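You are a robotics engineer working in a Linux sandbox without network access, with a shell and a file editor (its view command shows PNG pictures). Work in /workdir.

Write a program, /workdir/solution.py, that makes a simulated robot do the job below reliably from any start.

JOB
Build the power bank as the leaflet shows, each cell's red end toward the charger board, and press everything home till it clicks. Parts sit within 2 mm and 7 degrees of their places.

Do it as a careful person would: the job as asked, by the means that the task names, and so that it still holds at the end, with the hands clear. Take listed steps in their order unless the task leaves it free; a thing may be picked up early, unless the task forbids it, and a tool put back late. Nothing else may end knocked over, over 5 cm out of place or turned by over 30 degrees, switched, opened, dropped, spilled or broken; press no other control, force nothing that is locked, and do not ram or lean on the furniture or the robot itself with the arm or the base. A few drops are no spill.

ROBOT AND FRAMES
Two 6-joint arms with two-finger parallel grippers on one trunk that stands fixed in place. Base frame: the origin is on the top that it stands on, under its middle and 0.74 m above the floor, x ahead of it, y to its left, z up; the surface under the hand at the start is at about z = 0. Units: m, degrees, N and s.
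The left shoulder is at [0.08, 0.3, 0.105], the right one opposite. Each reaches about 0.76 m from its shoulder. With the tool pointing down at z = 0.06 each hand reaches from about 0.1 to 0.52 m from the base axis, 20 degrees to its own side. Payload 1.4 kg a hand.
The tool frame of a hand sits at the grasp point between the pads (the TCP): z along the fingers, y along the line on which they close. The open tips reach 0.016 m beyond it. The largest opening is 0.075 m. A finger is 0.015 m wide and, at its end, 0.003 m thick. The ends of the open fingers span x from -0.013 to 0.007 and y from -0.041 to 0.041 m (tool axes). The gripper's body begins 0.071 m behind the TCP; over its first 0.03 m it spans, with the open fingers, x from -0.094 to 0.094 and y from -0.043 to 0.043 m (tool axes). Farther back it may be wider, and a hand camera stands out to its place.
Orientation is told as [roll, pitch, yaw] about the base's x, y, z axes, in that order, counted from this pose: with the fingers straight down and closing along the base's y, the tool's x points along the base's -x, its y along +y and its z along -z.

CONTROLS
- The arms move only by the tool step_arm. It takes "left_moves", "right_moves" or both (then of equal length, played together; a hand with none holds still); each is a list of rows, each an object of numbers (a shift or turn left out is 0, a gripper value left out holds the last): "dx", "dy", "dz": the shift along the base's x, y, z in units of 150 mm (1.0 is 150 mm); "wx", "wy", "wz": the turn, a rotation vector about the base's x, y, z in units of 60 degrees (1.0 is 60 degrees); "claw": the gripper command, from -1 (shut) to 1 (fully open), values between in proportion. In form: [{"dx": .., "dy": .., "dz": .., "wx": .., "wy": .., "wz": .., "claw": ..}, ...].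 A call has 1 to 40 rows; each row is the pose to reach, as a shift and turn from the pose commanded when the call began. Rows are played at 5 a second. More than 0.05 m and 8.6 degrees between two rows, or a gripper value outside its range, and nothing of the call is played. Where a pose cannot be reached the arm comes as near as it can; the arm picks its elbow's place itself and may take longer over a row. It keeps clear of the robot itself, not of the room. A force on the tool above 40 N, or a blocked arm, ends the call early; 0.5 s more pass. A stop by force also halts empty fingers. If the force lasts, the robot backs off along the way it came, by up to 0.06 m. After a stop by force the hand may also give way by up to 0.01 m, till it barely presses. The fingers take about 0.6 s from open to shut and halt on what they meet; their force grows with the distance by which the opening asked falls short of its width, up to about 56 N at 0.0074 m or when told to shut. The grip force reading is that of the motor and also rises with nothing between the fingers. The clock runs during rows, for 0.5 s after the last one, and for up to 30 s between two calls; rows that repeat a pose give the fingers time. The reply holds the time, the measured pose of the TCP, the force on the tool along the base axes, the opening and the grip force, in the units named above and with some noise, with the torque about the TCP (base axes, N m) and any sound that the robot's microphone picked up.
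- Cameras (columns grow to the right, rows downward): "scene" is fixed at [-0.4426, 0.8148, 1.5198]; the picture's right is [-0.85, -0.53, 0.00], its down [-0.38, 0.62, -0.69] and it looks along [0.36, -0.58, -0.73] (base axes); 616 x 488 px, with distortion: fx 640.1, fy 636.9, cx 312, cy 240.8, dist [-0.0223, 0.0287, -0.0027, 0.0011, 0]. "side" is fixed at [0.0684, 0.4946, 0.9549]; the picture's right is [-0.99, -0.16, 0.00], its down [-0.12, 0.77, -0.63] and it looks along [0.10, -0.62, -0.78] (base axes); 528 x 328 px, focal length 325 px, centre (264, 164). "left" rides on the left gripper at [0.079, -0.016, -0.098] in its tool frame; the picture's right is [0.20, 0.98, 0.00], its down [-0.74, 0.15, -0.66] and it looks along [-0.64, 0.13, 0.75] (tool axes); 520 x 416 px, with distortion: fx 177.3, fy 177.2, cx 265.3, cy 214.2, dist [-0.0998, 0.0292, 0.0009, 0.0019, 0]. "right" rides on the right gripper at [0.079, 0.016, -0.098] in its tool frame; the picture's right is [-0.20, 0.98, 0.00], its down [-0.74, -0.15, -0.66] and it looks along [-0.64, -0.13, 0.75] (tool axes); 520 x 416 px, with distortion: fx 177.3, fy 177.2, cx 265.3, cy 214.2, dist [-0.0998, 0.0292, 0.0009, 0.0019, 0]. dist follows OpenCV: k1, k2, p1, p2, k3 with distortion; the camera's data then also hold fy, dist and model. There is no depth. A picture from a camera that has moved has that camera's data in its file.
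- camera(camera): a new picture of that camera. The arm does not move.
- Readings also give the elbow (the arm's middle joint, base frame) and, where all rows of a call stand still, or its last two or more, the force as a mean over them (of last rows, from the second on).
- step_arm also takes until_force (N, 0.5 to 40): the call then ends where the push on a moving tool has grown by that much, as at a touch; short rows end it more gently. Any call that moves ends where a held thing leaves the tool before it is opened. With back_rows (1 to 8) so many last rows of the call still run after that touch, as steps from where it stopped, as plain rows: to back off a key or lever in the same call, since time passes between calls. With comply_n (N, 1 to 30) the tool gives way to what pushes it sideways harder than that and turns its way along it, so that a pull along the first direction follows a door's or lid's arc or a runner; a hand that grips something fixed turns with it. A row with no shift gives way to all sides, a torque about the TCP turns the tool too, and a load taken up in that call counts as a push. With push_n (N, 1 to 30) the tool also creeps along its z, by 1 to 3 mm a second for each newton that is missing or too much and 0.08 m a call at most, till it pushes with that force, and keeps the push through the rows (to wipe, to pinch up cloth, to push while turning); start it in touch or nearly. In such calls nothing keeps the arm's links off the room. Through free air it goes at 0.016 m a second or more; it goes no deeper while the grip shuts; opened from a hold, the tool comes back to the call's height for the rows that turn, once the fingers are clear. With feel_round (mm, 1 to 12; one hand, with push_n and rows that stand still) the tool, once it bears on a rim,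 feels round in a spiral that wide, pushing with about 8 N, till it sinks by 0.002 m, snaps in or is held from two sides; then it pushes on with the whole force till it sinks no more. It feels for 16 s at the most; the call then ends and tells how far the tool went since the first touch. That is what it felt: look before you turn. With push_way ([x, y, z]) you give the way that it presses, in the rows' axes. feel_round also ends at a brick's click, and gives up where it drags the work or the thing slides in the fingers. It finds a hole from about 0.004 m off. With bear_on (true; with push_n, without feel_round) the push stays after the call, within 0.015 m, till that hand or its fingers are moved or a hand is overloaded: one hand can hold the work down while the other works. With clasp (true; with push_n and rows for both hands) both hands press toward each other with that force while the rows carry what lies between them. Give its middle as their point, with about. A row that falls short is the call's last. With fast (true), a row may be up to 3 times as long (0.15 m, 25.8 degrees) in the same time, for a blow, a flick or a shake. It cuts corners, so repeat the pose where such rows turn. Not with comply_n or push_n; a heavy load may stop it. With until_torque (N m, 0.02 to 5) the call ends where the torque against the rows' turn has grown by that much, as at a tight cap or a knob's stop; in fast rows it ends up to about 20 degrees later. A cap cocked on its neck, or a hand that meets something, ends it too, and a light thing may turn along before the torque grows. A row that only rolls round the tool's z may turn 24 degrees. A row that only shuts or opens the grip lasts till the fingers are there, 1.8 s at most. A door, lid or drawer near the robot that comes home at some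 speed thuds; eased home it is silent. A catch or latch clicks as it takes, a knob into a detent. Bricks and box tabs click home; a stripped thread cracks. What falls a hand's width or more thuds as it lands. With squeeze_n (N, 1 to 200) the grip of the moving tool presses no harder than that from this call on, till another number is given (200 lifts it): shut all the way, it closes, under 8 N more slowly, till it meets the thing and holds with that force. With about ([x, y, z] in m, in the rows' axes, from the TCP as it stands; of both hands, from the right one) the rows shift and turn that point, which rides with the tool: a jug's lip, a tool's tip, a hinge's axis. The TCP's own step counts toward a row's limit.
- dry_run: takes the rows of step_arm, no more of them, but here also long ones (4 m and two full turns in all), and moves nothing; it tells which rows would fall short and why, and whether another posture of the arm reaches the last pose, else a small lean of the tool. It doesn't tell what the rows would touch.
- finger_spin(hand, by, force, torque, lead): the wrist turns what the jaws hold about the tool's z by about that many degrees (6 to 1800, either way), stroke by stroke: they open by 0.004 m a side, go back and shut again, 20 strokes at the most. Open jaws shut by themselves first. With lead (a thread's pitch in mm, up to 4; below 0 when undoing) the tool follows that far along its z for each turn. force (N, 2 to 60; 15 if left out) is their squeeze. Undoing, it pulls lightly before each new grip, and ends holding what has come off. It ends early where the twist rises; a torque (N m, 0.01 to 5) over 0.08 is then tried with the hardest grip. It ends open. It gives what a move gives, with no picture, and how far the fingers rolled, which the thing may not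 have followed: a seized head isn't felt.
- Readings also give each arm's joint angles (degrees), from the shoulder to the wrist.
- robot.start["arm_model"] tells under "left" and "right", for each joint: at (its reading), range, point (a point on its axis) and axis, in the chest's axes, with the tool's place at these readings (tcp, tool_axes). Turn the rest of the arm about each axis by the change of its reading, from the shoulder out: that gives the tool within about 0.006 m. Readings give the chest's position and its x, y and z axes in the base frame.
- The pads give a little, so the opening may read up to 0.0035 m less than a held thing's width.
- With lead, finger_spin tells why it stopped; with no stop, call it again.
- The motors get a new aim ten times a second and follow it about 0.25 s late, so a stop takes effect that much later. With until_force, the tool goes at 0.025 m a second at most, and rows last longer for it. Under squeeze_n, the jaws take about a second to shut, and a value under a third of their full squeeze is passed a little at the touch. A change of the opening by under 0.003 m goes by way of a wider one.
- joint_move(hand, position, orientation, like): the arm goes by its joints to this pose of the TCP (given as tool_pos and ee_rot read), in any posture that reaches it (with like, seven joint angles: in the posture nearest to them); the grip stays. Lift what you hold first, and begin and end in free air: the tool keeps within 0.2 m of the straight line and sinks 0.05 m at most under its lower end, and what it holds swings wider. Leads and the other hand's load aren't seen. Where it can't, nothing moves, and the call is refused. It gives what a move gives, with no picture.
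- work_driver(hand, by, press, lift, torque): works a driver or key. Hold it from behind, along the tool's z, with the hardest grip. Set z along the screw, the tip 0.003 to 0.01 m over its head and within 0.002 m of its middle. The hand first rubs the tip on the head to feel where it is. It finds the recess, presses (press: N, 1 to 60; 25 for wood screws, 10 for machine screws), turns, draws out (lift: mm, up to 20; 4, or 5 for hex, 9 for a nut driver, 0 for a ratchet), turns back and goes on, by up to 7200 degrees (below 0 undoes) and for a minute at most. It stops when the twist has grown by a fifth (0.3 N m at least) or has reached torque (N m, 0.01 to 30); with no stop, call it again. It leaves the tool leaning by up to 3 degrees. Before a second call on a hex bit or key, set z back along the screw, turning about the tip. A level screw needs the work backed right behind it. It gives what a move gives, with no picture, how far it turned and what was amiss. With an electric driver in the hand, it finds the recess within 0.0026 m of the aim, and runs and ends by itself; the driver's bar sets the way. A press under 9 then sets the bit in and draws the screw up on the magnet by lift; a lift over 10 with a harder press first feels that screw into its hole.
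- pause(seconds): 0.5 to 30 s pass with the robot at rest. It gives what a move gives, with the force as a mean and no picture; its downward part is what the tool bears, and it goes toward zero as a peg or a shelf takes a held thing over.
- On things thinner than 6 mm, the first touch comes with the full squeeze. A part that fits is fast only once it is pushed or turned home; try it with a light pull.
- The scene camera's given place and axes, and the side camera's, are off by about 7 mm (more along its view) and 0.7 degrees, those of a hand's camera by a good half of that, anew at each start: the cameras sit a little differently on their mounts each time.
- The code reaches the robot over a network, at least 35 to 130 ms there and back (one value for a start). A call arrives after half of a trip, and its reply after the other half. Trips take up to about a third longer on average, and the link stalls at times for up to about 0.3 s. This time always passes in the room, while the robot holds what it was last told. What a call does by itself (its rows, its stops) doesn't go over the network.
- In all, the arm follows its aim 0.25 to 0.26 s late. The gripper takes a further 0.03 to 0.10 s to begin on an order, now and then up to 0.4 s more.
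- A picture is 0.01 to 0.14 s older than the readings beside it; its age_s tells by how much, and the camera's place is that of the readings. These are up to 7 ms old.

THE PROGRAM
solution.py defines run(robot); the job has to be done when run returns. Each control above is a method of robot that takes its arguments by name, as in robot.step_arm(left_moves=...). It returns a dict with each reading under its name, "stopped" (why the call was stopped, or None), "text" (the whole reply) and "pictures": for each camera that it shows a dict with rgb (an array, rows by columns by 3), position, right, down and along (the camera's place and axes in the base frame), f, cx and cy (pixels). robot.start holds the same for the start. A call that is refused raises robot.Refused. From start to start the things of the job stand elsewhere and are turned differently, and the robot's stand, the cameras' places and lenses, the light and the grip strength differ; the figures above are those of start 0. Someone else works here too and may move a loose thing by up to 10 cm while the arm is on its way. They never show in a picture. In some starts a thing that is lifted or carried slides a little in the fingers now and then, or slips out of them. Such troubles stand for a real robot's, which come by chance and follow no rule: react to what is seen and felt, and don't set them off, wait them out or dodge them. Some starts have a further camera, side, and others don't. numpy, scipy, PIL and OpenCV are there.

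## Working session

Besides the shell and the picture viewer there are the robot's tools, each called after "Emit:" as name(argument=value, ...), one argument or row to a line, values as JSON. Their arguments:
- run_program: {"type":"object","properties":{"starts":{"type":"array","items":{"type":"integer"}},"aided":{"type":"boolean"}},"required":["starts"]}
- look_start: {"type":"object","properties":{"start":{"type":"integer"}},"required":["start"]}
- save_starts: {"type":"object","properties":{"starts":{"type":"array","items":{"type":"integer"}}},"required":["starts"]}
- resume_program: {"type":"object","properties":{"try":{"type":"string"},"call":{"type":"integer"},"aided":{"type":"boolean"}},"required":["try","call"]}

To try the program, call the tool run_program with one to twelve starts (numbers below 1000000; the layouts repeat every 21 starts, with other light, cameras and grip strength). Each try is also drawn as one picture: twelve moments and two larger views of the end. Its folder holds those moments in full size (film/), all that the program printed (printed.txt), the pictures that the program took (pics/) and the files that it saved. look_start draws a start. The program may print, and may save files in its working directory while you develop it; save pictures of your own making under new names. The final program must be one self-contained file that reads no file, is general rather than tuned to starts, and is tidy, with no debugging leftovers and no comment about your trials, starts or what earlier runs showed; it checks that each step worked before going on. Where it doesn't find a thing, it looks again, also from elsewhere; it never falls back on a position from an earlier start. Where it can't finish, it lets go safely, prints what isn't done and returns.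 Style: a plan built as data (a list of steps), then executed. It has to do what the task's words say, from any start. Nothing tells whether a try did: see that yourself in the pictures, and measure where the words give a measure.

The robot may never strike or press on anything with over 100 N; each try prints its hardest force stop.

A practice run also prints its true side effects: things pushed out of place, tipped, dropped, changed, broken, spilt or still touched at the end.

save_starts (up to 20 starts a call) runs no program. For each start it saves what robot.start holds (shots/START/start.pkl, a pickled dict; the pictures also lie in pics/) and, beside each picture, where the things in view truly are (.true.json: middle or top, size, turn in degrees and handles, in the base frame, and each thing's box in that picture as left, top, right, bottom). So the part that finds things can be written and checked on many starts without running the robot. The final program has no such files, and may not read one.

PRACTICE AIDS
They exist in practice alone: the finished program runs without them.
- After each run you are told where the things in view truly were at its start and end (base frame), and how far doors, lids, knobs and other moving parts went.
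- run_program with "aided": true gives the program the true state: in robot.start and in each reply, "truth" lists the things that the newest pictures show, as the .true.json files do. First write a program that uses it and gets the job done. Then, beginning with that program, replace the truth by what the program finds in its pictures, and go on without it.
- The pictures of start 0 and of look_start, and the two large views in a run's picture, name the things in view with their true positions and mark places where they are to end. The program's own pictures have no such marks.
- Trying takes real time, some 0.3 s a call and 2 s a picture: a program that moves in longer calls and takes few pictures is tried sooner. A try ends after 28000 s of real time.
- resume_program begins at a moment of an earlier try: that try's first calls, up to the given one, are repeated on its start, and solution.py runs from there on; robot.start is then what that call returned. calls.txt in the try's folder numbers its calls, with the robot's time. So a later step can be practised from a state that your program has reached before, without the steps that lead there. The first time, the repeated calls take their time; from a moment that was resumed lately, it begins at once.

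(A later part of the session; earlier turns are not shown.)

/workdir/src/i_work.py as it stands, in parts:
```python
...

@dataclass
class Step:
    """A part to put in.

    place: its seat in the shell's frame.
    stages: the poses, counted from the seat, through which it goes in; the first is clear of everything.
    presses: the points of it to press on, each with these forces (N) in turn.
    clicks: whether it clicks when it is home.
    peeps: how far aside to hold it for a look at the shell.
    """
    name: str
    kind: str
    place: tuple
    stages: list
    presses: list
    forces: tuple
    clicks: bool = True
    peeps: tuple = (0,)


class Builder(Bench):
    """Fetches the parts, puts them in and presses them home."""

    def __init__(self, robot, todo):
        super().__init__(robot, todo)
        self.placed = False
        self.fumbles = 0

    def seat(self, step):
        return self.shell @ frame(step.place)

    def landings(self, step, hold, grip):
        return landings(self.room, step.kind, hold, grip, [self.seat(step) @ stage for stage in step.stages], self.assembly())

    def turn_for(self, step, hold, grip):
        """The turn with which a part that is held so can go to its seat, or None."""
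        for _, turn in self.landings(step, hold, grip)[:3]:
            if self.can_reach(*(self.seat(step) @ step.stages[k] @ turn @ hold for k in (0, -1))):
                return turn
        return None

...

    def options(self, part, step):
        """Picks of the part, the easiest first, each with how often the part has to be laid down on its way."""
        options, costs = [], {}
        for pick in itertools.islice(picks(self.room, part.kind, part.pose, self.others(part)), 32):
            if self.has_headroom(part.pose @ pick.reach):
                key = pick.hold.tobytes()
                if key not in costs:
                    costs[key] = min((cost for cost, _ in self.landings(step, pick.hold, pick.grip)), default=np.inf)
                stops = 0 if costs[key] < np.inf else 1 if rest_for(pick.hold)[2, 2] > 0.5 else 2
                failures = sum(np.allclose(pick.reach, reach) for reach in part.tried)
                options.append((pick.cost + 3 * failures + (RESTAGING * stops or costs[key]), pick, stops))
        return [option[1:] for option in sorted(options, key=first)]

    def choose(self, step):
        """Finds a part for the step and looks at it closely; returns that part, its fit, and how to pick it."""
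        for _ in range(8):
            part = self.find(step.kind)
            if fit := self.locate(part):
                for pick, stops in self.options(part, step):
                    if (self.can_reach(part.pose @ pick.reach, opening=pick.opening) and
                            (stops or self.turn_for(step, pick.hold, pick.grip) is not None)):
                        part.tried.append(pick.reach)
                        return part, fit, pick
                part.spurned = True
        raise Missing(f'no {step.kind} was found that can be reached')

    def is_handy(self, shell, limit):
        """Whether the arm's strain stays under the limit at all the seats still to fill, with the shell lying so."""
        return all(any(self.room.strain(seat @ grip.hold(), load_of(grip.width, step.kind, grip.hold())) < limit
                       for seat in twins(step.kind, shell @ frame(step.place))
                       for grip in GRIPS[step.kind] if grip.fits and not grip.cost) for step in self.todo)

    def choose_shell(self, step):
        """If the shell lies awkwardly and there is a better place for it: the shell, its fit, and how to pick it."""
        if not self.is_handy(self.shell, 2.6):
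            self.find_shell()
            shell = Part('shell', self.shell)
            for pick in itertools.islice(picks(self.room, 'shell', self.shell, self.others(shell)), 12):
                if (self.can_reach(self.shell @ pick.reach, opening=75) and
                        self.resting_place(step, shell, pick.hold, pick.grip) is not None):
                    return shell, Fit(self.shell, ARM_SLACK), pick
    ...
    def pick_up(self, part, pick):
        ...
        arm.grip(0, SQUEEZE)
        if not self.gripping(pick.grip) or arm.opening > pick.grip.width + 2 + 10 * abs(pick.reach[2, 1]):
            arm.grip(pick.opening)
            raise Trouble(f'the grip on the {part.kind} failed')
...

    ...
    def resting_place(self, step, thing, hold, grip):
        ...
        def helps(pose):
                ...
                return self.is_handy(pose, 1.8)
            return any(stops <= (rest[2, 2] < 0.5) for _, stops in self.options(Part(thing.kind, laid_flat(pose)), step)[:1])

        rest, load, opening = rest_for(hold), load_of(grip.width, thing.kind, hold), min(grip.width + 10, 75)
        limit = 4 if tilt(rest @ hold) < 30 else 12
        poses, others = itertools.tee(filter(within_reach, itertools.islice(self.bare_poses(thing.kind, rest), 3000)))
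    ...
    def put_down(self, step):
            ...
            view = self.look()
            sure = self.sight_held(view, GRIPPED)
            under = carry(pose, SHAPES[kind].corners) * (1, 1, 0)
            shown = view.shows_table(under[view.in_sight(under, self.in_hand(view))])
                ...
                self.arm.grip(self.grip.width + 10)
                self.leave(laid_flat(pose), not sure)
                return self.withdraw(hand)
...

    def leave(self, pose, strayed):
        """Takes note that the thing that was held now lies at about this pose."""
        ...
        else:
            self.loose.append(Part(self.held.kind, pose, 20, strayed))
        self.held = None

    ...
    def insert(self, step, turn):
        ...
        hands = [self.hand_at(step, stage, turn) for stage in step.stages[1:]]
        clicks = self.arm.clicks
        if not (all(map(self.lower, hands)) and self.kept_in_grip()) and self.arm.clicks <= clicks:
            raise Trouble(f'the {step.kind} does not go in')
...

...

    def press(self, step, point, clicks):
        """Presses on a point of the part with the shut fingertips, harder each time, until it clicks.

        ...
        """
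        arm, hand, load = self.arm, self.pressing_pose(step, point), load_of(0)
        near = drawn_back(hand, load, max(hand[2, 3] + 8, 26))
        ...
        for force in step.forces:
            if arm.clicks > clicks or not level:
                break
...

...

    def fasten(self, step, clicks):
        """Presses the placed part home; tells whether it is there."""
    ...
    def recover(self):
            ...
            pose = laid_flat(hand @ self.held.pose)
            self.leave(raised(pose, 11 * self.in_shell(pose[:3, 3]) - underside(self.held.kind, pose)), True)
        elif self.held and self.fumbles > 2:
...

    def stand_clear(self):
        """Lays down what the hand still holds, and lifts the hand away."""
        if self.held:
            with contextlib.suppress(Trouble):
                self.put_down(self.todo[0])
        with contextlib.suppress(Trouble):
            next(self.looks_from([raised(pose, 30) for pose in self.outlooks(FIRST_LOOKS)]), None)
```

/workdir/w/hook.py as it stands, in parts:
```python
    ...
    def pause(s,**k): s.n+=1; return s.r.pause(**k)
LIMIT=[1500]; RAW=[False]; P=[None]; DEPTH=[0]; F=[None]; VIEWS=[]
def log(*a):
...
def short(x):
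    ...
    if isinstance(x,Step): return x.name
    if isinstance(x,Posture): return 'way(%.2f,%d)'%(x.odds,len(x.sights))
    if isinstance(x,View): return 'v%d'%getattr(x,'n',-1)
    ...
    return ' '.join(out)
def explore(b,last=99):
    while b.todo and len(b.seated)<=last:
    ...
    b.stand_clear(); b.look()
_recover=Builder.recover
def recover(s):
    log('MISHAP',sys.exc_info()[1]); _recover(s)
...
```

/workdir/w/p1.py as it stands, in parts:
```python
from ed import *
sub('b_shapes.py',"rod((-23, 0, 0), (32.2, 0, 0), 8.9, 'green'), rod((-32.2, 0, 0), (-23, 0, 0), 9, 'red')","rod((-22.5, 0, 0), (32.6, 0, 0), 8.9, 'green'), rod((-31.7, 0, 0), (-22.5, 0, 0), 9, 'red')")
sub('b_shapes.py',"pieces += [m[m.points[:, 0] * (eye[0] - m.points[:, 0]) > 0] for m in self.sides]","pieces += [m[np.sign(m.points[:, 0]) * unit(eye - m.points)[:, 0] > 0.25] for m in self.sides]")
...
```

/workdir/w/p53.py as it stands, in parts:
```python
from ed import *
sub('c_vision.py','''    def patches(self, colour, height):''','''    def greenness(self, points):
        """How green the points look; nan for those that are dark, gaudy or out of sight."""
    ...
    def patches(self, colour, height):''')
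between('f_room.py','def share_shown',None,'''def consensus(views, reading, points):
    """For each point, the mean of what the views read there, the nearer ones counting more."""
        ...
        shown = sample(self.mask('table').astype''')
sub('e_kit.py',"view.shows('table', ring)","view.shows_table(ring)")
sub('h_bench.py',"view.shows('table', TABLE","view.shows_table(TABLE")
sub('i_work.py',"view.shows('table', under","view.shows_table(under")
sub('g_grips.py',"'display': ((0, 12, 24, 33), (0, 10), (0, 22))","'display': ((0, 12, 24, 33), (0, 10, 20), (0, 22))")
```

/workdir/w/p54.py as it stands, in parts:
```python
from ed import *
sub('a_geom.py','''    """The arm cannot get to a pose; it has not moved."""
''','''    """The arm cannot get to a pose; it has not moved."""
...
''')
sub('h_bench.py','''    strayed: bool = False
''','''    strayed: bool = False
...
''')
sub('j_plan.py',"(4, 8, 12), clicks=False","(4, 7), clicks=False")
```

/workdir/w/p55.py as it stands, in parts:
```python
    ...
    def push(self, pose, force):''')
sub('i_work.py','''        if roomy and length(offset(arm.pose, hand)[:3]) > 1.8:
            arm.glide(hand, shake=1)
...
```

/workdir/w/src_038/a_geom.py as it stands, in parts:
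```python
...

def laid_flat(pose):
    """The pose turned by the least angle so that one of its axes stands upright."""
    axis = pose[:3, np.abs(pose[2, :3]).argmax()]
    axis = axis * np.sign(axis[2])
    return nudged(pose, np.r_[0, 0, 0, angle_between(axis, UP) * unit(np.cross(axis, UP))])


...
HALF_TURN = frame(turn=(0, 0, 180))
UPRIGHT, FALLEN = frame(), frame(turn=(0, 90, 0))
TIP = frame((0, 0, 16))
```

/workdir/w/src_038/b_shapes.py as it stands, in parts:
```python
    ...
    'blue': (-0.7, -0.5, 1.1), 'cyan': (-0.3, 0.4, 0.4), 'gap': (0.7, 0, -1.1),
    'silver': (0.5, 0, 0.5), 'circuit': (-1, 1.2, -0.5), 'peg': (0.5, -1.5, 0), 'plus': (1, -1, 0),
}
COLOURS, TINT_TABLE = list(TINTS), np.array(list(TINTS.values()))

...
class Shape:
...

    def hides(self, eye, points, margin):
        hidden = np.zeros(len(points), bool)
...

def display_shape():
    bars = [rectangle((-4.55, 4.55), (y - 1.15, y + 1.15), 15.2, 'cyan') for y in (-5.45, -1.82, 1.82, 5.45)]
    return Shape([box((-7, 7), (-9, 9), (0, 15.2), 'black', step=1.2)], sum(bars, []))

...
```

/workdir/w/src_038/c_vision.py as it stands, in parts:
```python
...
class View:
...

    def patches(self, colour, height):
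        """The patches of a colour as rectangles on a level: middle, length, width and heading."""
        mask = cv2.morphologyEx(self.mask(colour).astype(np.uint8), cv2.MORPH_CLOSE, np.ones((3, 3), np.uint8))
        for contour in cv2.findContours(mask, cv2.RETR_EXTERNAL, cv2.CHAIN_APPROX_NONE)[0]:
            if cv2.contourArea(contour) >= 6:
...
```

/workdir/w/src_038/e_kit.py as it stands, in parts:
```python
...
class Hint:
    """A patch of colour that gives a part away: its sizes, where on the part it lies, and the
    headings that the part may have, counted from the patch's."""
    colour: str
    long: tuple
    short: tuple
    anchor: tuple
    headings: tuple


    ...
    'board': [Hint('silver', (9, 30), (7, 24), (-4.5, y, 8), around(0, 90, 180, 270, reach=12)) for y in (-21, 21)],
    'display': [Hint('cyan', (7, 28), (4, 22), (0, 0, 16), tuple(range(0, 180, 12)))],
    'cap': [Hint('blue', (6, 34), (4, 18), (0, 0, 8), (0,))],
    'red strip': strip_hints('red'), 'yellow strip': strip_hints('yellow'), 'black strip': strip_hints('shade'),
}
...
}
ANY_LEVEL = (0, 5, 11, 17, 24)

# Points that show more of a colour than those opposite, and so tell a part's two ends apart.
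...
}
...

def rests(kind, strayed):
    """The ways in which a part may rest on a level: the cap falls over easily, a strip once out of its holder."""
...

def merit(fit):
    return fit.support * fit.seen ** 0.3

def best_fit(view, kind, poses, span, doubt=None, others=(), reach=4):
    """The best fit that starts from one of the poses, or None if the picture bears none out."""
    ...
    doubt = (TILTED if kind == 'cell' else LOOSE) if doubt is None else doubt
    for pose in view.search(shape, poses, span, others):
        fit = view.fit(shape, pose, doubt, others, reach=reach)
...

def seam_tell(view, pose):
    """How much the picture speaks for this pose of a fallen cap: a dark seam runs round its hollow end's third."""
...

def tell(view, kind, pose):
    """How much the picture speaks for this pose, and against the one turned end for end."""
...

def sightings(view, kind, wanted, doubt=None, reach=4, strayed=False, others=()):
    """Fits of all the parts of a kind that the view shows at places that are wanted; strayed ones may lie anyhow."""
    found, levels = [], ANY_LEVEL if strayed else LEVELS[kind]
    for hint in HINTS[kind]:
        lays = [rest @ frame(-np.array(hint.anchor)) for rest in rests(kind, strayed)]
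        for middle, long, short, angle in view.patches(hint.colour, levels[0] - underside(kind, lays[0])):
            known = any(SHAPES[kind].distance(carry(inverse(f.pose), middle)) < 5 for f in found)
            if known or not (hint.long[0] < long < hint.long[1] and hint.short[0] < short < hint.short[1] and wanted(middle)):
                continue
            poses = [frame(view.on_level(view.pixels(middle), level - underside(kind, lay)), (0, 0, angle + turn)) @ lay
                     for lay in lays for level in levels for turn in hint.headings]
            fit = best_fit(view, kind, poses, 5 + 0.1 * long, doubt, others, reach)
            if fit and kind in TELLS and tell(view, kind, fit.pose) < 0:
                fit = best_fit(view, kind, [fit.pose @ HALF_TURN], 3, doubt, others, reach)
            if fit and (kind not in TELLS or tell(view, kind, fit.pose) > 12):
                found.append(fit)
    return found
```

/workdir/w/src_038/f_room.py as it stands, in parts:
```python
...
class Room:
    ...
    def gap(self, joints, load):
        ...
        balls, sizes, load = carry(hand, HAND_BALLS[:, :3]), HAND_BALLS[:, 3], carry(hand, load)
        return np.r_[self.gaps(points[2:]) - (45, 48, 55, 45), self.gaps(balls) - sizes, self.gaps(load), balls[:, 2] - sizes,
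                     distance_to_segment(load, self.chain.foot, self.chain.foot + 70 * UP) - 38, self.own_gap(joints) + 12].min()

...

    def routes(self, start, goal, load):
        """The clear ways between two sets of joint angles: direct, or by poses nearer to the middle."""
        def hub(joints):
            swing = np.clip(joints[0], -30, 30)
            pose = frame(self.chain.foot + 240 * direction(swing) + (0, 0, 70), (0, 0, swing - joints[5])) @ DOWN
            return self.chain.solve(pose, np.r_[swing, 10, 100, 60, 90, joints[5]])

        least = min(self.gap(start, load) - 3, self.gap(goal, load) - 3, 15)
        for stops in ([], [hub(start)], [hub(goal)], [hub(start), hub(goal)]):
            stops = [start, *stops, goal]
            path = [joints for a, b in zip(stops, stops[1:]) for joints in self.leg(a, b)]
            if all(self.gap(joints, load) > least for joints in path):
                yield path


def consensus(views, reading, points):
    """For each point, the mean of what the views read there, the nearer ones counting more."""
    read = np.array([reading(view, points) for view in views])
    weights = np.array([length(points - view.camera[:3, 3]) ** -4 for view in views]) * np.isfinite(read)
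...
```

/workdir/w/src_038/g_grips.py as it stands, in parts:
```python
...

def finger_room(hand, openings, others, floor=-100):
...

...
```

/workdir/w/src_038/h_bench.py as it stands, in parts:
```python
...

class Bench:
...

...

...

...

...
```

```bash
cd /workdir/w; cat > p56.py <<'E'
from ed import *
# ---------------- geometry
sub('a_geom.py','''def laid_flat(pose):
    """The pose turned by the least angle so that one of its axes stands upright."""
    axis = pose[:3, np.abs(pose[2, :3]).argmax()]
    axis = axis * np.sign(axis[2])
    return nudged(pose, np.r_[0, 0, 0, angle_between(axis, UP) * unit(np.cross(axis, UP))])
''','''def turned(pose, turn):
    return nudged(pose, np.r_[0, 0, 0, turn])


def laid_flat(pose):
    """The pose turned by the least angle so that one of its axes stands upright."""
    axis = pose[:3, np.abs(pose[2, :3]).argmax()]
    axis = axis * np.sign(axis[2])
    return turned(pose, angle_between(axis, UP) * unit(np.cross(axis, UP)))
''')
sub('a_geom.py',"UPRIGHT, FALLEN = frame(), frame(turn=(0, 90, 0))\n","UPRIGHT, FALLEN = frame(), frame(turn=(0, 90, 0))\nSTRIPS = ('red strip', 'yellow strip', 'black strip')\n")
# ---------------- shapes
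sub('b_shapes.py',"'plus': (1, -1, 0),\n","'plus': (1, -1, 0),\n    'glow': (-1, 0, 1),\n")
sub('b_shapes.py','''    def hides(self, eye, points, margin):''','''    def spun(self, turn):
        """The pose of the shape once it is turned about its own middle."""
        return frame(self.middle, turn) @ frame(-self.middle)

    def hides(self, eye, points, margin):''')
sub('b_shapes.py','''def display_shape():
    bars = [rectangle((-4.55, 4.55), (y - 1.15, y + 1.15), 15.2, 'cyan') for y in (-5.45, -1.82, 1.82, 5.45)]
''','''BARS = np.array([(0, y, 15.2) for y in (-5.45, -1.82, 1.82, 5.45)])


def display_shape():
    bars = [rectangle((-4.55, 4.55), (y - 1.15, y + 1.15), z, 'cyan') for _, y, z in BARS]
''')
# ---------------- vision
sub('c_vision.py','''    def patches(self, colour, height):
        """The patches of a colour as rectangles on a level: middle, length, width and heading."""
        mask = cv2.morphologyEx(self.mask(colour).astype(np.uint8), cv2.MORPH_CLOSE, np.ones((3, 3), np.uint8))
''','''    def patches(self, colour, height, known=()):
        """The patches of a colour, but for the known shapes', as rectangles on a level: middle, length, width and heading."""
        mask = cv2.morphologyEx(self.mask(colour).astype(np.uint8), cv2.MORPH_CLOSE, np.ones((3, 3), np.uint8))
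        for corners in [carry(pose, solid.corners) for shape, pose in known for solid in shape.solids if solid.colour == colour]:
            if self.lens.holds(self.pixels(corners)).any():
                outline = cv2.convexHull(np.rint(self.pixels(corners).clip(-999, 999)).astype(np.int32))
                cv2.polylines(cv2.fillConvexPoly(mask, outline, 0), [outline], True, 0, 5)
''')
# ---------------- kit
sub('e_kit.py','''    headings that the part may have, counted from the patch's."""
    colour: str
    long: tuple
    short: tuple
    anchor: tuple
    headings: tuple
''','''    headings that the part may have, counted from the patch's. A faint one counts only for a part that has strayed."""
    colour: str
    long: tuple
    short: tuple
    anchor: tuple
    headings: tuple
    faint: bool = False
''')
sub('e_kit.py',"""    'display': [Hint('cyan', (7, 28), (4, 22), (0, 0, 16), tuple(range(0, 180, 12)))],
    'cap': [Hint('blue', (6, 34), (4, 18), (0, 0, 8), (0,))],
""","""    'display': [Hint('black', (12, 40), (8, 32), (0, 0, 7.6), tuple(range(0, 360, 24)), True),
                Hint('cyan', (7, 28), (4, 22), (0, 0, 16), tuple(range(0, 180, 12)))],
    'cap': [Hint('blue', (6, 34), (4, 18), (0, 0, 8), (0,)), Hint('blue', (6, 34), (4, 18), (0, 0, 8), tuple(range(0, 360, 30)), True)],
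""")
sub('e_kit.py',"ANY_LEVEL = (0, 5, 11, 17, 24)\n",'''
# The turns about its x and its y with which a part may come to lie when it falls.
TUMBLES = {
    'cell': ((0,), (0, 12, 24)), 'strap': ((0, 12), (0, 25, 50)), 'lid': ((0, 8), (0, 5)), 'board': ((0, 15), (0, 20, 40)),
    'cap': ((0,), (0, 30, 60, 90)), 'display': ((0, 30, 60, 90), (0, 45, 90)), **dict.fromkeys(STRIPS, ((0, 10, 20), (0, 30, 60, 90))),
}
''')
between('e_kit.py','def rests(kind, strayed):','def merit(','''def lies(kind, strayed):
    """The ways in which a part may lie, but for its heading; the cap may have fallen over from the start."""
    if strayed:
        return [frame(turn=(x, 0, 0)) @ frame(turn=(0, y, 0)) for x, y in itertools.product(*map(either_way, TUMBLES[kind]))]
    return [UPRIGHT, FALLEN] if kind == 'cap' else [UPRIGHT]


''')
sub('e_kit.py','''def best_fit(view, kind, poses, span, doubt=None, others=(), reach=4):''','''def best_fit(view, kind, poses, span, doubt=None, others=(), reach=4):''')
sub('e_kit.py',"view.search(shape, poses, span, others):","view.search(shape, poses, span, others, 3 + len(poses) // 100):")
between('e_kit.py','def seam_tell(','def tell(','''def seam_tell(view, pose, others):
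    """How much the picture speaks for this pose of the cap: a dark seam runs round its hollow end's third."""
    eye = unit(carry(inverse(pose), view.camera[:3, 3]))
    arc = np.array([4 * direction(heading(eye) + turn) for turn in range(-40, 41, 20)])
    rings = carry(pose, arc + np.arange(3, 12.1, 0.25)[:, None, None] * UP)
    shades = view.tint_at(rings, 'black').mean(1)
    ridges = shades[4:-4] - (shades[:-8] + shades[8:]) / 2
    return (ridges[:12].max() - ridges[-12:].max()) * length(eye[:2]) ** 2 * view.in_sight(rings[:, 2], others).all()


def bars_tell(view, pose, others):
    """How much the picture speaks for this pose of the display: its bars glow."""
    bars = carry(pose, BARS)
    facing = unit(view.camera[:3, 3] - pose[:3, 3]) @ pose[:3, 2]
    return max(facing - 0.1, 0) * (view.tint_at(bars, 'glow') - 25) @ view.in_sight(bars, others)


# Turns that leave a part's outline as it is, and what tells them apart.
FLIPS = {'cap': ((0, 180), seam_tell), 'display': ((0, 90, 180, 270), bars_tell)}


def right_way_round(kind, pose, views, others):
    """Of the poses that have this one's outline, that for which the views speak."""
    if kind == 'cell':
        return from_axes(pose[:3, 3], pose[:3, 0], np.cross(UP, pose[:3, 0]), UP)
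    turns, evidence = FLIPS.get(kind, ((0,), None))
    poses = [pose @ SHAPES[kind].spun((0, turn, 0)) for turn in turns]
    return max(poses, key=lambda flipped: evidence and sum(evidence(view, flipped, others) for view in views))


''')
between('e_kit.py','def sightings(',None,'''def sightings(view, kind, wanted, doubt=None, reach=4, strayed=False, others=()):
    """Fits of all the parts of a kind that the view shows at places that are wanted; strayed ones may lie anyhow."""
    found, levels = [], LEVELS[kind]
    if strayed:
        doubt, levels = ASKEW, (0, 11, 22) if SHAPES[kind].radius > 20 else (4,)
    for hint in HINTS[kind]:
        lays = [lie @ frame(-np.array(hint.anchor)) for lie in lies(kind, strayed)]
        for middle, long, short, angle in view.patches(hint.colour, levels[0] + hint.anchor[2] - underside(kind, UPRIGHT), others):
            known = any(SHAPES[kind].distance(carry(inverse(f.pose), middle)) < 5 for f in found)
            suits = hint.long[0] < long < hint.long[1] and hint.short[0] < short < hint.short[1] and strayed >= hint.faint
            if known or not (suits and wanted(middle)):
                continue
            poses = [frame(view.on_level(view.pixels(middle), level - underside(kind, lay)), (0, 0, angle + turn)) @ lay
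                     for lay in lays for level in levels for turn in hint.headings]
            fit = best_fit(view, kind, poses, 5 + 0.1 * long, doubt, others, reach)
            if fit and kind in TELLS and tell(view, kind, fit.pose) < 0:
                fit = best_fit(view, kind, [fit.pose @ HALF_TURN], 3, doubt, others, reach)
            if fit and (kind not in TELLS or tell(view, kind, fit.pose) > 12):
                found.append(fit)
    return found


''')
# ---------------- room
sub('f_room.py',"balls[:, 2] - sizes,\n","balls[:, 2] - sizes + 5,\n")
between('f_room.py','    def routes(','def consensus','''    def routes(self, start, goal, load):
        """The ways between two sets of joint angles, direct or by poses nearer to the middle: the clear ones, then the tight."""
        def hub(joints, most):
            swing = np.clip(joints[0], -most, most)
            pose = frame(self.chain.foot + 240 * direction(swing) + (0, 0, 70), (0, 0, swing - joints[5])) @ DOWN
            return self.chain.solve(pose, np.r_[swing, 10, 100, 60, 90, joints[5]])

        least, tight = min(self.gap(start, load) - 3, self.gap(goal, load) - 3, 15), []
        out, back = hub(start, 30), hub(goal, 30)
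        for stops in ([], [out], [back], [out, back], [hub(start, 55), hub(goal, 55)]):
            stops = [start, *stops, goal]
            path = [joints for a, b in zip(stops, stops[1:]) for joints in self.leg(a, b)]
            if (gap := min(self.gap(joints, load) for joints in path)) > least:
                yield path
            elif gap > 4:
                tight.append((-gap, path))
        yield from (path for _, path in sorted(tight, key=first))


''')
# ---------------- grips
between('g_grips.py','@dataclass\nclass Grip:','def finger_room','''@dataclass
class Grip:
    """A way to hold a part: between which point's sides, turned how, how wide, and how far the tips
    reach beyond that point. One that does not fit serves only to move the part; one with a tumble, a roll
    and a pitch, is for a part that has fallen over. To let go, the fingers open by the slack."""
    point: tuple
    yaw: float
    width: float
    depth: float
    fits: bool = True
    cost: float = 0.0
    slack: float = 4.0
    tumble: tuple = ()

    def hold(self, pitch=0, roll=0, skew=0):
        """The hand's pose in the part's frame."""
        over, round_ = self.tumble or (0, 0)
        return (frame(self.point, (0, 0, self.yaw + skew)) @ frame(turn=(over, 0, 0)) @ DOWN @
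                frame(turn=(0, round_ + pitch, 0)) @ frame(turn=(roll, 0, 0)) @ frame((0, 0, self.depth)))

    def shifts(self):
        """Where the fingers lack room, they hold the part less deeply, or by a corner of their pads."""
        corners = [(x, 0, z) for x, z in ((4, -1.5), (-4, -1.5), (5.5, -2.7), (-5.5, -2.7)) if self.tumble]
        return np.array([(0, 0, -less) for less in (0, 1.3, 2.6) if self.depth - less > -0.7] + corners)


def both_ways(point, yaw, *rest, **options):
    return [Grip(point, yaw + turn, *rest, **options) for turn in (0, 180)]


def all_round(point, yaw, width, rolls=(0,)):
    return [Grip(point, yaw, width, 2, False, 4, tumble=(roll, pitch)) for roll in rolls for pitch in range(0, 360, 12)]


def strip_grips(*places):
    return ([Grip((0, y, 15), 90, 3, 0.5) for y in places] + all_round((0, 0, 14), 0, 62) +
            [grip for y in (0, 20) for grip in all_round((0, y, 8.5), 0, 17, (90,))])


GRIPS = {
    'board': both_ways((-3, 0, 6.5), 0, 54.6, 0.8, slack=2.4) + both_ways((0, 0, 0.8), 90, 23.2, 0, False, 6),
    'cap': [Grip((0, 0, 11), 0, 8, 3, slack=3)] + all_round((0, 0, 8), 0, 8) + [Grip((0, 0, 7.5), 0, 15, 2, False, 6, tumble=(90, 0))],
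    'display': [Grip((0, y, 12), 90, 14, 3, cost=abs(y) / 4, slack=2.6) for y in (-3, 0, 3)] + [Grip((0, 0, 11), 0, 18, 3, False)] +
               all_round((0, 0, 7.6), 90, 14) + all_round((0, 0, 7.6), 0, 18) + all_round((0, 0, 7.6), 0, 15.2, (-90, 90)),
    'red strip': strip_grips(12, -12), 'yellow strip': strip_grips(0), 'black strip': strip_grips(0),
    'cell': both_ways((0, 0, 0), 0, 18, 2.5) + both_ways((0, 0, 0), 90, 65, 3, False) +
            [grip for x in (-16, 16) for grip in both_ways((x, 0, 0), 0, 18, 2.5, cost=3)] +
            [grip for x in (-24, 24) for grip in both_ways((x, 0, 0), 0, 18, 1, False, 5)],
    'strap': [Grip((0, 0, 5), 90, 14, 2), Grip((0, 0, 5), 0, 68, 2, cost=1)] + [Grip((0, y, 5), 90, 14, 2, False, 5) for y in (-22, 22)],
    'lid': both_ways((0, 0, 4), 0, 68, 2) + [grip for x in (-35, 35) for grip in both_ways((x, 0, 4), 0, 68, 2, False, 5)],
    'shell': [grip for x in either_way((0, 20, 40)) for grip in both_ways((x, 0, 16), 0, 68, 2, cost=abs(x) / 15)],
}

# The turns about its middle that leave a part as it is.
TWINS = {'cap': [(0, 0, yaw) for yaw in range(15, 360, 15)], 'display': [(0, 0, 180)], 'strap': [(0, 0, 180)],
         **dict.fromkeys(STRIPS, 180 * np.eye(3))}

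# How far the hand may pitch, roll and skew from a grip. The pads square the part up as they close.
LEANS = {
    'lid': ((0,), (0,), (0,)), 'shell': ((0, 12), (0,), (0,)), 'board': ((0, 12), (0,), (0,)), 'strap': ((0, 12, 24), (0, 10), (0,)),
    'cell': ((0, 12, 24, 35), (0, 12, 24), (0, 28)), 'cap': ((0, 12, 24, 35), (0, 10), (0,)),
    'display': ((0, 12, 24, 33), (0, 10, 20), (0, 22)), **dict.fromkeys(STRIPS, ((0, 12, 24), (0,), (0,))),
}

# The ways to set a part down, the best first: its lie, how far it may then lean, and how many more turns it needs.
ON_SIDE = [(FALLEN, 30, 1), (inverse(FALLEN), 30, 1)]
STANDS = {
    'cap': [(UPRIGHT, 15, 0)] + ON_SIDE, **dict.fromkeys(STRIPS, [(UPRIGHT, 3, 0)] + ON_SIDE),
    'display': [(UPRIGHT, 15, 0)] + ON_SIDE + [(frame(turn=(x, 0, 0)), 20, rank) for x, rank in ((90, 1), (-90, 1), (180, 2))],
}
EASY_TILT, MOST_TILT = 40, 45.5


def tilt(hand):
    return angle_between(hand[:3, 2], -UP)


def rest_for(kind, hold):
    """How best to set down a part that is held so, and how many more turns it then needs."""
    for lie, sway, rank in STANDS.get(kind, [(UPRIGHT, 15, 0)]):
        hand = lie @ hold
        if tilt(hand) < MOST_TILT + sway:
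            return frame(turn=np.clip(tilt(hand) - EASY_TILT, 0, sway) * unit(np.cross(hand[:3, 2], -UP))) @ lie, rank
    return UPRIGHT, 9


def twins(kind, pose):
    return [pose] + [pose @ SHAPES[kind].spun(turn) for turn in TWINS.get(kind, ())]


''')
between('g_grips.py','@dataclass\nclass Pick:','def drop_height','''@dataclass
class Pick:
    """A grip on a part: the hand's pose in the part's frame, its opening, the most that the shut fingers
    may read, and the hold once the part is lifted."""
    grip: Grip
    reach: np.ndarray
    opening: float
    widest: float
    hold: np.ndarray
    cost: float


def picks(room, kind, pose, others):
    """The picks that the arm can make, the easiest first."""
    def pick_by(grip, lean, twin):
        width = grip.width + abs(lean[2]) / 4
        for shift, spare in itertools.product(grip.shifts(), (6, 4, 2.2)):
            reach, opening = twin @ grip.hold(*lean) @ frame(shift), min(width + 2 * spare, 75)
            if finger_room(pose @ reach, (opening, grip.width), others, floor) > 0.6:
                load = load_of(opening)
                strain = room.strain(pose @ reach, load)
                if strain < np.inf and room.strain(drawn_back(pose @ reach, load, CRUISE + 8), load) < np.inf:
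                    cost = strain + (6 - spare) / 2 + min(1.5 * length(shift), 4)
                    return Pick(grip, reach, opening, grip.width + 2 + abs(lean[1]) / 6, grip.hold(lean[0]) @ frame(shift), cost)
                break
        return None

    ways = [(grip.cost + sum((np.abs(lean) / (12, 8, 7)) ** 1.5), grip, lean)
            for lean in itertools.product(*map(either_way, LEANS[kind])) for grip in GRIPS[kind] if not (grip.tumble and any(lean))]
    floor, found = min(underside(kind, pose), 5) - 0.6, []
    for cost, grip, lean in sorted(ways, key=first):
        while found and found[0].cost < cost + 1:
            yield found.pop(0)
        for twin in twins(kind, UPRIGHT):
            if tilt(pose @ twin @ grip.hold(*lean)) < EASY_TILT + 3 and (pick := pick_by(grip, lean, twin)):
                bisect.insort(found, replace(pick, cost=cost + pick.cost), key=lambda pick: pick.cost)
    yield from found


''')
sub('g_grips.py',"for turn in twins(kind, np.eye(4)) if grip.fits]","for turn in twins(kind, UPRIGHT)\n               if grip.fits and turn[2, 2] > 0]")
# ---------------- bench
between('h_bench.py','@dataclass\nclass Posture:','class Bench:','''@dataclass
class Posture:
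    """A way in which a part may lie, flat or askew, with the sights that have borne it out."""
    kind: str
    pose: np.ndarray
    askew: bool
    sights: list = field(default_factory=list)

    @property
    def weight(self):
        return (1 - 0.1 * self.askew) * sum(merit(fit) for _, fit in self.sights)

    @property
    def fit(self):
        return functools.reduce(blended, [view.loosened(fit, ARM_SLACK) for view, fit in self.sights])

    def follow(self, views, others):
        leans = [(8, 0, 0), (-8, 0, 0), (0, 8, 0), (0, -8, 0)] * self.askew
        for view in views:
            poses = [turned(self.pose, turn) for turn in [(0, 0, yaw) for yaw in (-6, -3, 0, 3, 6)] + leans]
            span = 8 if self.sights and not self.askew else 12
            if fit := best_fit(view, self.kind, poses, span, ASKEW if self.askew else None, others):
                self.sights.append((view, fit))
                self.pose = self.fit.pose
        return self


def postures(kind, pose, strayed):
    """The ways in which a part that is roughly known may lie."""
    ways = [Posture(kind, pose, True)] * strayed
    return ways + [Posture(kind, laid_flat(pose), False)] * int(not strayed or length(offset(laid_flat(pose), pose)) < 15)


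''')
between('h_bench.py','''        shown = view.shows_table(TABLE''','    def note(','''        shown = view.shows_table(TABLE.reshape(-1, 3)).reshape(TABLE.shape[:2])
        self.votes += np.array([shown == 0, shown == 1]) * length(TABLE - view.camera[:3, 3]) ** -4
        for kind in dict.fromkeys(step.kind for step in self.todo):
            for fit in sightings(view, kind, wanted, strayed=kind == strayed, others=self.others() * (kind == strayed)):
                part = Part(kind, fit.pose, merit(fit) ** 4 * 200 / length(fit.pose[:3, 3] - view.camera[:3, 3]), kind == strayed)
                if not self.is_seated(part):
                    self.note(part)

    def is_seated(self, part):
        return any(length(Part(old.kind, self.shell @ old.pose).middle - part.middle) < 12 for old in self.seated if old.kind == part.kind)

''')
between('h_bench.py','    def locate(','    def sight_shell','''    def watch(self, part):
        """Looks at a loose part from two sides, or four if it has strayed; returns the views, and its likely postures."""
        def near(spot):
            return length((spot - part.middle)[:2]) < (50 if part.strayed else 15)

        views, ways, shown = [], postures(part.kind, part.pose, part.strayed), 0
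        while shown < 2 + 2 * part.strayed and len(views) < (5 if shown else 3):
            eyes = [view.camera[:3, 3] for view in views]
            if not (view := next(self.looks_from(self.vantages(part, eyes), (75,)), None)):
                break
            views.append(view)
            if self.in_shell(part.middle):
                self.sight_shell(view)
            for way in ways:
                way.follow([view], self.assembly())
            if len(lies(part.kind, part.strayed)) > 1:
                ways += [way.follow(views[::-1], self.assembly())
                         for fit in sightings(view, part.kind, near, strayed=part.strayed, others=self.others(part))
                         for way in postures(part.kind, fit.pose, part.strayed)]
            likeliest = max(ways, key=lambda way: way.weight)
            if shown := len(likeliest.sights):
                part.pose, part.worth = likeliest.pose, 9
        return views, sorted((way for way in ways if way.sights), key=lambda way: -way.weight)[:6]

    def locate(self, part):
        """Finds just how a loose part lies; returns its fit, or forgets the part if it is not there."""
        views, ways = self.watch(part)
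        score, fit = max((self.fused(way, views) for way in ways), key=first, default=(0, None))
        if fit and not part.strayed and score < 0.3:
            part.strayed = True
            return self.locate(part)
        if score < 0.3 + 0.3 * part.strayed or self.is_seated(Part(part.kind, fit.pose)):
            self.loose.remove(part)
            for view in views:
                self.notice(view, strayed=part.kind if part.strayed else None)
            return None
        if part.strayed or abs(fit.pose[2, 2]) < 0.5:
            fit.pose = right_way_round(part.kind, fit.pose, views, self.assembly())
        part.pose = fit.pose
        self.notice(views[-1], 150)
        return fit

    def fused(self, way, views):
        """How well all the views bear a posture out, and the fit that its sights give together."""
        if way.askew and (again := Posture(way.kind, way.pose, True).follow(views, self.assembly())).sights:
            way = again
        fit = way.fit
        if not way.askew and not self.in_shell(fit.pose[:3, 3]):
            fit = on_its_level(way.kind, fit, np.mean([table_round(view, way.kind, seen.pose) for view, seen in way.sights]))
        checks = [view.fit(LOOKS[way.kind], fit.pose, ARM_SLACK, self.assembly(), reach=2) for view in views]
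        return (1 - 0.15 * way.askew) * sum(check.support ** 3 * check.seen ** 0.3 for check in checks), fit

''')
sub('h_bench.py',"if slipped.support > fit.support + margin:","if slipped.support > fit.support + margin and slipped.seen > 0.24:")
# ---------------- work
between('i_work.py','    def options(','    def is_handy','''    def options(self, part, step):
        """Picks of the part, the easiest first, each with how often the part has to be laid down on its way."""
        supply, costs = picks(self.room, part.kind, part.pose, self.others(part)), {}
        while batch := list(itertools.islice(supply, 40)):
            options = []
            for pick in filter(lambda pick: self.has_headroom(part.pose @ pick.reach), batch):
                key = pick.hold.tobytes()
                if key not in costs:
                    costs[key] = min((cost for cost, _ in self.landings(step, pick.hold, pick.grip)), default=np.inf)
                stops = 0 if costs[key] < np.inf else 1 + rest_for(part.kind, pick.hold)[1]
                failures = sum(np.allclose(pick.reach, reach) for reach in part.tried)
                options.append((pick.cost + 3 * failures + (RESTAGING * stops or costs[key]), pick, stops))
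            yield from ((pick, stops) for _, pick, stops in sorted(options, key=first) if stops < 4)

    def lies_on_seat(self, part, step, height=3):
        error = min((offset(twin, self.seat(step)) for twin in twins(step.kind, part.pose)), key=length)
        return part.kind == step.kind and length(error[:2]) < 1.8 and error[2] < height and length(error[3:]) < 9

    def check_fallen_in(self, part):
        """A part that has fallen onto its own seat is left there, and so is one that has clicked into a later seat."""
        for step in self.todo if self.arm.clicks > self.clicks else self.todo[:1]:
            if part.strayed and self.fumbles < 3 and self.lies_on_seat(part, step):
                self.todo.sort(key=lambda other: other is not step)
                self.loose.remove(part)
                self.placed = True
                raise Trouble(f'the {part.kind} has fallen onto a seat')

    def choose(self, step):
        """Finds a part for the step and looks at it closely; returns that part, its fit, and how to pick it."""
        for _ in range(8):
            part = self.find(step.kind)
            if fit := self.locate(part):
                self.check_fallen_in(part)
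                for pick, stops in itertools.islice(self.options(part, step), 100):
                    if (self.can_reach(part.pose @ pick.reach, opening=pick.opening) and
                            (stops or self.turn_for(step, pick.hold, pick.grip) is not None)):
                        part.tried.append(pick.reach)
                        return part, fit, pick
                part.spurned = True
        raise Missing(f'no {step.kind} was found that can be reached')

''')
sub('i_work.py',"        self.placed = False\n        self.fumbles = 0\n","        self.placed, self.taken_from = False, None\n        self.fumbles = self.clicks = 0\n")
sub('i_work.py',"""        if not self.gripping(pick.grip) or arm.opening > pick.grip.width + 2 + 10 * abs(pick.reach[2, 1]):
""","""        part.strayed, self.taken_from = True, hand
        if not self.gripping(pick.grip) or arm.opening > pick.widest:
""")
sub('i_work.py',"""            return any(stops <= (rest[2, 2] < 0.5) for _, stops in self.options(Part(thing.kind, laid_flat(pose)), step)[:1])

        rest, load, opening = rest_for(hold), load_of(grip.width, thing.kind, hold), min(grip.width + 10, 75)
""","""            return next(self.options(Part(thing.kind, laid_flat(pose)), step), (None, np.inf))[1] <= rank

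        rest, rank = rest_for(thing.kind, hold)
        load, opening = load_of(grip.width, thing.kind, hold), min(grip.width + 10, 75)
""")
sub('i_work.py',"            sure = self.sight_held(view, GRIPPED)\n","            self.sight_held(view, GRIPPED)\n")
sub('i_work.py',"self.leave(laid_flat(pose), not sure)","self.leave(laid_flat(pose))")
sub('i_work.py',"def leave(self, pose, strayed):","def leave(self, pose):")
sub('i_work.py',"Part(self.held.kind, pose, 20, strayed)","Part(self.held.kind, pose, 20, strayed=True)")
sub('i_work.py',"- underside(self.held.kind, pose)), True)","- underside(self.held.kind, pose)))")
between('i_work.py','    def press(','        arm, hand, load = self.arm','''    def press(self, step, point):
        """Presses on a point of the part with the shut fingertips, harder each time, until it clicks.

        Tells whether the fingertips met the part at the height that it has on its seat.
        """
''')
sub('i_work.py',"if arm.clicks > clicks or not level:","if arm.clicks > self.clicks or not level:")
between('i_work.py','    def fasten(','    def recover','''    def fasten(self, step):
        """Presses the placed part home; tells whether it is there."""
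        level = all(self.arm.clicks > self.clicks or self.seems_placed(step) and self.press(step, point) for point in step.presses)
        return self.arm.clicks > self.clicks or level and not step.clicks

    def examine(self, step):
        """Looks at a part that was not felt to go home; tells whether it is home all the same.

        Unless it lies well and is worth pressing again, it counts as loose.
        """
        if step.kind != 'lid':
            self.find_shell()
        part = Part(step.kind, self.seat(step), 20, strayed=True)
        self.loose.append(part)
        self.fumbles += 1
        self.placed = bool(self.locate(part)) and self.lies_on_seat(part, step) and (self.fumbles < 3 or not step.clicks)
        if self.placed:
            self.loose.remove(part)
        return self.placed and not step.clicks

''')
between('i_work.py','    def do(','    def stand_clear','''    def do_next(self):
        """Carries the next step out, trying again after each mishap; returns that step."""
        self.placed, self.clicks, patience = False, self.arm.clicks, 12
        while patience > 0:
            step, patience = self.todo[0], patience - 1
            try:
                if not self.placed:
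                    turn = self.fetch(step)
                    self.clicks = self.arm.clicks
                    self.insert(step, turn)
                if self.fasten(step) or self.examine(step):
                    self.seated.append(Part(step.kind, frame(step.place)))
                    return self.todo.pop(0)
            except Trouble as trouble:
                print(f'{step.name}: {trouble}')
                patience -= 3 * isinstance(trouble, Missing)
                self.recover()
        raise Trouble(f'the {step.name} could not be put in')

''')
sub('i_work.py',"""        clicks = self.arm.clicks
        if not (all(map(self.lower, hands)) and self.kept_in_grip()) and self.arm.clicks <= clicks:""","""        if not (all(map(self.lower, hands)) and self.kept_in_grip()) and self.arm.clicks <= self.clicks:""")
sub('i_work.py','''        """Lays down what the hand still holds, and lifts the hand away."""
        if self.held:
            with contextlib.suppress(Trouble):
                self.put_down(self.todo[0])
''','''        """Lays down what the hand still holds, if need be where it came from, and lifts the hand away."""
        if self.held:
            with contextlib.suppress(Trouble):
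                self.put_down(self.todo[0])
        if self.held:
            with contextlib.suppress(Trouble):
                self.travel(raised(self.taken_from, 1))
                self.arm.grip(self.grip.width + 6)
                self.held = None
''')
sub('j_plan.py',"""            builder.do(plan[0])
            print(f'{plan.pop(0).name}: in place')
""","""            print(f'{builder.do_next().name}: in place')
""")
E
python p56.py && sh mk.sh && python - <<'E'
import re
s=open('/workdir/w/hook.py').read()
s=s.replace("return 'way(%.2f,%d)'%(x.odds,len(x.sights))","return '%s(%d)'%('askew' if x.askew else 'flat',len(x.sights))")
a=s.index("def explore(b"); b=s.index("_recover=")
s=s[:a]+'''def explore(b,last=99,go_on=False):
    while b.todo and len(b.seated)<=last:
        plan_drop(b)
        try: step=b.do_next()
        except Trouble as e:
            log('STEP FAILED',b.todo[0].name,e); save(b,'failed%d'%len(b.todo) if go_on else 'failed')
            if not go_on or b.held: break
            k=b.todo.pop(0).kind; b.loose=[p for p in b.loose if not (p.kind==k and p.strayed)]; continue
        b.look(); log('STATE',step.name,report(b)); save(b,len(b.seated))
    b.stand_clear(); b.look()
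DROP={'odds':{},'when':None,'rng':np.random.default_rng(),'b':None}
def plan_drop(b):
    r=DROP['rng']; k=b.todo[0].kind; DROP['b']=b
    DROP['when']=None if r.random()>=DROP['odds'].get(k.split()[-1],0) else ('transit',r.uniform(.1,1)) if r.random()<.65 else ('hover',0)
def let_fall(arm,path):
    DROP['when']=None; log('FORCED DROP',DROP['b'].held.kind,short(arm.pose))
    arm.play(path,arm.opening+7); raise Trouble('the held thing left the tool')
_travel=Bench.travel
def travel(s,pose,opening=None):
    w=DROP['when']
    if w and w[0]=='transit' and s.held and s.held.kind!='shell':
        path=s.way(pose,opening); k=max(1,int(w[1]*(len(path)-1))); s.arm.play(path[:k]); let_fall(s.arm,(path[k:]+path[-1:]*3)[:3])
    _travel(s,pose,opening)
Bench.travel=travel
_settle=Arm.settle
def settle(s,pose,*a,**k):
    w=DROP['when']
    if w and w[0]=='hover' and DROP['b'].held:
        s.glide(nudged(pose,np.r_[DROP['rng'].normal(0,1.5,2),DROP['rng'].uniform(0,8),0,0,0])); let_fall(s,[s.goal]*3)
    _settle(s,pose,*a,**k)
Arm.settle=settle
'''+s[b:]
s=s.replace("LIMIT=[1500]","LIMIT=[2600]")
open('/workdir/w/hook.py','w').write(s)
E
python - <<'E'
from real import *
b=real('038_start45'); print([(p.kind,p.pose[:2,3].round().tolist()) for p in b.loose])
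E
time python real.py 038_start45 038_start42 038_start49 038_start58 038_start61 038_start50 | cut -c1-400
```

```text
[('cap', [432.0, -408.0]), ('cell', [143.0, -379.0]), ('cell', [203.0, -673.0]), ('cell', [107.0, -555.0]), ('strap', [372.0, -614.0]), ('strap', [271.0, -606.0]), ('cell', [429.0, -500.0]), ('cell', [366.0, -550.0]), ('lid', [424.0, -315.0]), ('cap', [499.0, -367.0]), ('red strip', [383.0, -79.0]), ('yellow strip', [430.0, -82.0]), ('board', [295.0, -55.0]), ('display', [180.0, -193.0]), ('black strip', [481.0, -86.0])]
Still running in the background as job /tmp/bash_jobs.1000/4c260819daf7 (pid 10765).
```

```bash
cat /tmp/bash_jobs.1000/4c260819daf7/stdout | tail -5; kill -- -$(cat /tmp/bash_jobs.1000/4c260819daf7/pid); cd /workdir/w; cat > t63.py <<'E'
from real import *
import cProfile,pstats
b=real('038_start45')
step=make_plan()[6]
p=[p for p in b.loose if p.kind=='cell'][0]
def f():
    t=time.time()
    for k,(pk,st) in enumerate(itertools.islice(b.options(p,step),10)):
        print(round(time.time()-t,1),st,round(pk.cost,1),pk.grip.point,round(b.room.own_gap(b.arm.chain.solve(p.pose@pk.reach))))
cProfile.run('f()','/tmp/prof'); pstats.Stats('/tmp/prof').sort_stats('cumtime').print_stats(12)
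E
timeout 200 python t63.py | cut -c1-150
```

```text
038_start42 106s SHELL [ -1. -15.  56.][ 0.  0. 14.]0s bo ca/t36/c11 di re ye bl ce ce ce/t12 ce ce/t12 ce/t24/c11 st st li | extra []
038_start49 167s bo CAP:STAGE1/t60 di/t20/c7 re ye/t12 bl/t24/c7 CEL:STAGE1/t12 ce ce/t12 ce/t27/c15 ce CEL:STAGE1/t27 st/t10 st li | extra [('cap', [391.0, -126.0], np.float64(0.17)), ('strap', [434.0, -567.0], np.float64(0.27)), ('strap', [326.0, -579.0], np.float64(0.33))]
038_start58 132s SHELL [ 4. -7. 60.][ 0.  0. 14.]1s bo ca di re ye bl ce ce ce/t12/c6 ce ce/t12/c5 CEL:STAGE1/t24 st/t10 st/t10 li | extra [('cap', [385.0, -229.0], np.float64(0.08)), ('black strip', [330.0, -621.0], np.float64(0.11))]
038_start61 109s bo ca di/t10 re ye bl ce/t12 ce/t24/c11 ce ce/t24 ce ce/t17/c6 st st li | extra [('cap', [348.0, -179.0], np.float64(0.14)), ('cap', [358.0, -348.0], np.float64(0.13))]
038_start50 131s SHELL [35. 55. 69.][-0.  0. 14.]1s bo ca di re ye bl ce ce ce ce/t24/c11 CEL:STAGE1/t35 ce/t12 st/t10 st li | extra [('strap', [315.0, -672.0], np.float64(0.22)), ('cap', [426.0, -403.0], np.float64(0.14))]
9.0 0 15.1 (0, 0, 0) -3
9.0 0 15.1 (-16, 0, 0) -3
9.0 0 16.0 (0, 0, 0) -2
9.0 0 15.3 (-16, 0, 0) 2
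9.0 0 14.5 (-16, 0, 0) 1
9.0 0 15.9 (-16, 0, 0) 0
9.0 0 16.5 (-16, 0, 0) 2
9.0 0 16.8 (0, 0, 0) -4
9.0 0 16.3 (-16, 0, 0) 6
9.0 0 16.5 (0, 0, 0) -4
Tue Dec 22 00:05:28 2026    /tmp/prof

         3457442 function calls in 8.988 seconds

   Ordered by: cumulative time
   List reduced from 162 to 12 due to restriction <12>

   ncalls  tottime  percall  cumtime  percall filename:lineno(function)
        1    0.000    0.000    8.988    8.988 {built-in method builtins.exec}
        1    0.000    0.000    8.988    8.988 <string>:1(<module>)
        1    0.000    0.000    8.988    8.988 /workdir/w/t63.py:6(f)
       11    0.000    0.000    8.963    0.815 /workdir/w/bank.py:1776(options)
       41    0.017    0.000    8.839    0.216 /workdir/w/bank.py:1295(picks)
      980    0.046    0.000    8.681    0.009 /workdir/w/bank.py:1297(pick_by)
     3451    0.881    0.000    4.585    0.001 /workdir/w/bank.py:1267(finger_room)
      943    0.006    0.000    3.799    0.004 /workdir/w/bank.py:1126(strain)
      953    0.081    0.000    3.037    0.003 /workdir/w/bank.py:725(solve)
   165677    2.673    0.000    2.673    0.000 {method 'reduce' of 'numpy.ufunc' objects}
    55807    0.053    0.000    2.230    0.000 /workdir/w/bank.py:93(length)

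bash: kill: (-10765) - No such process
```

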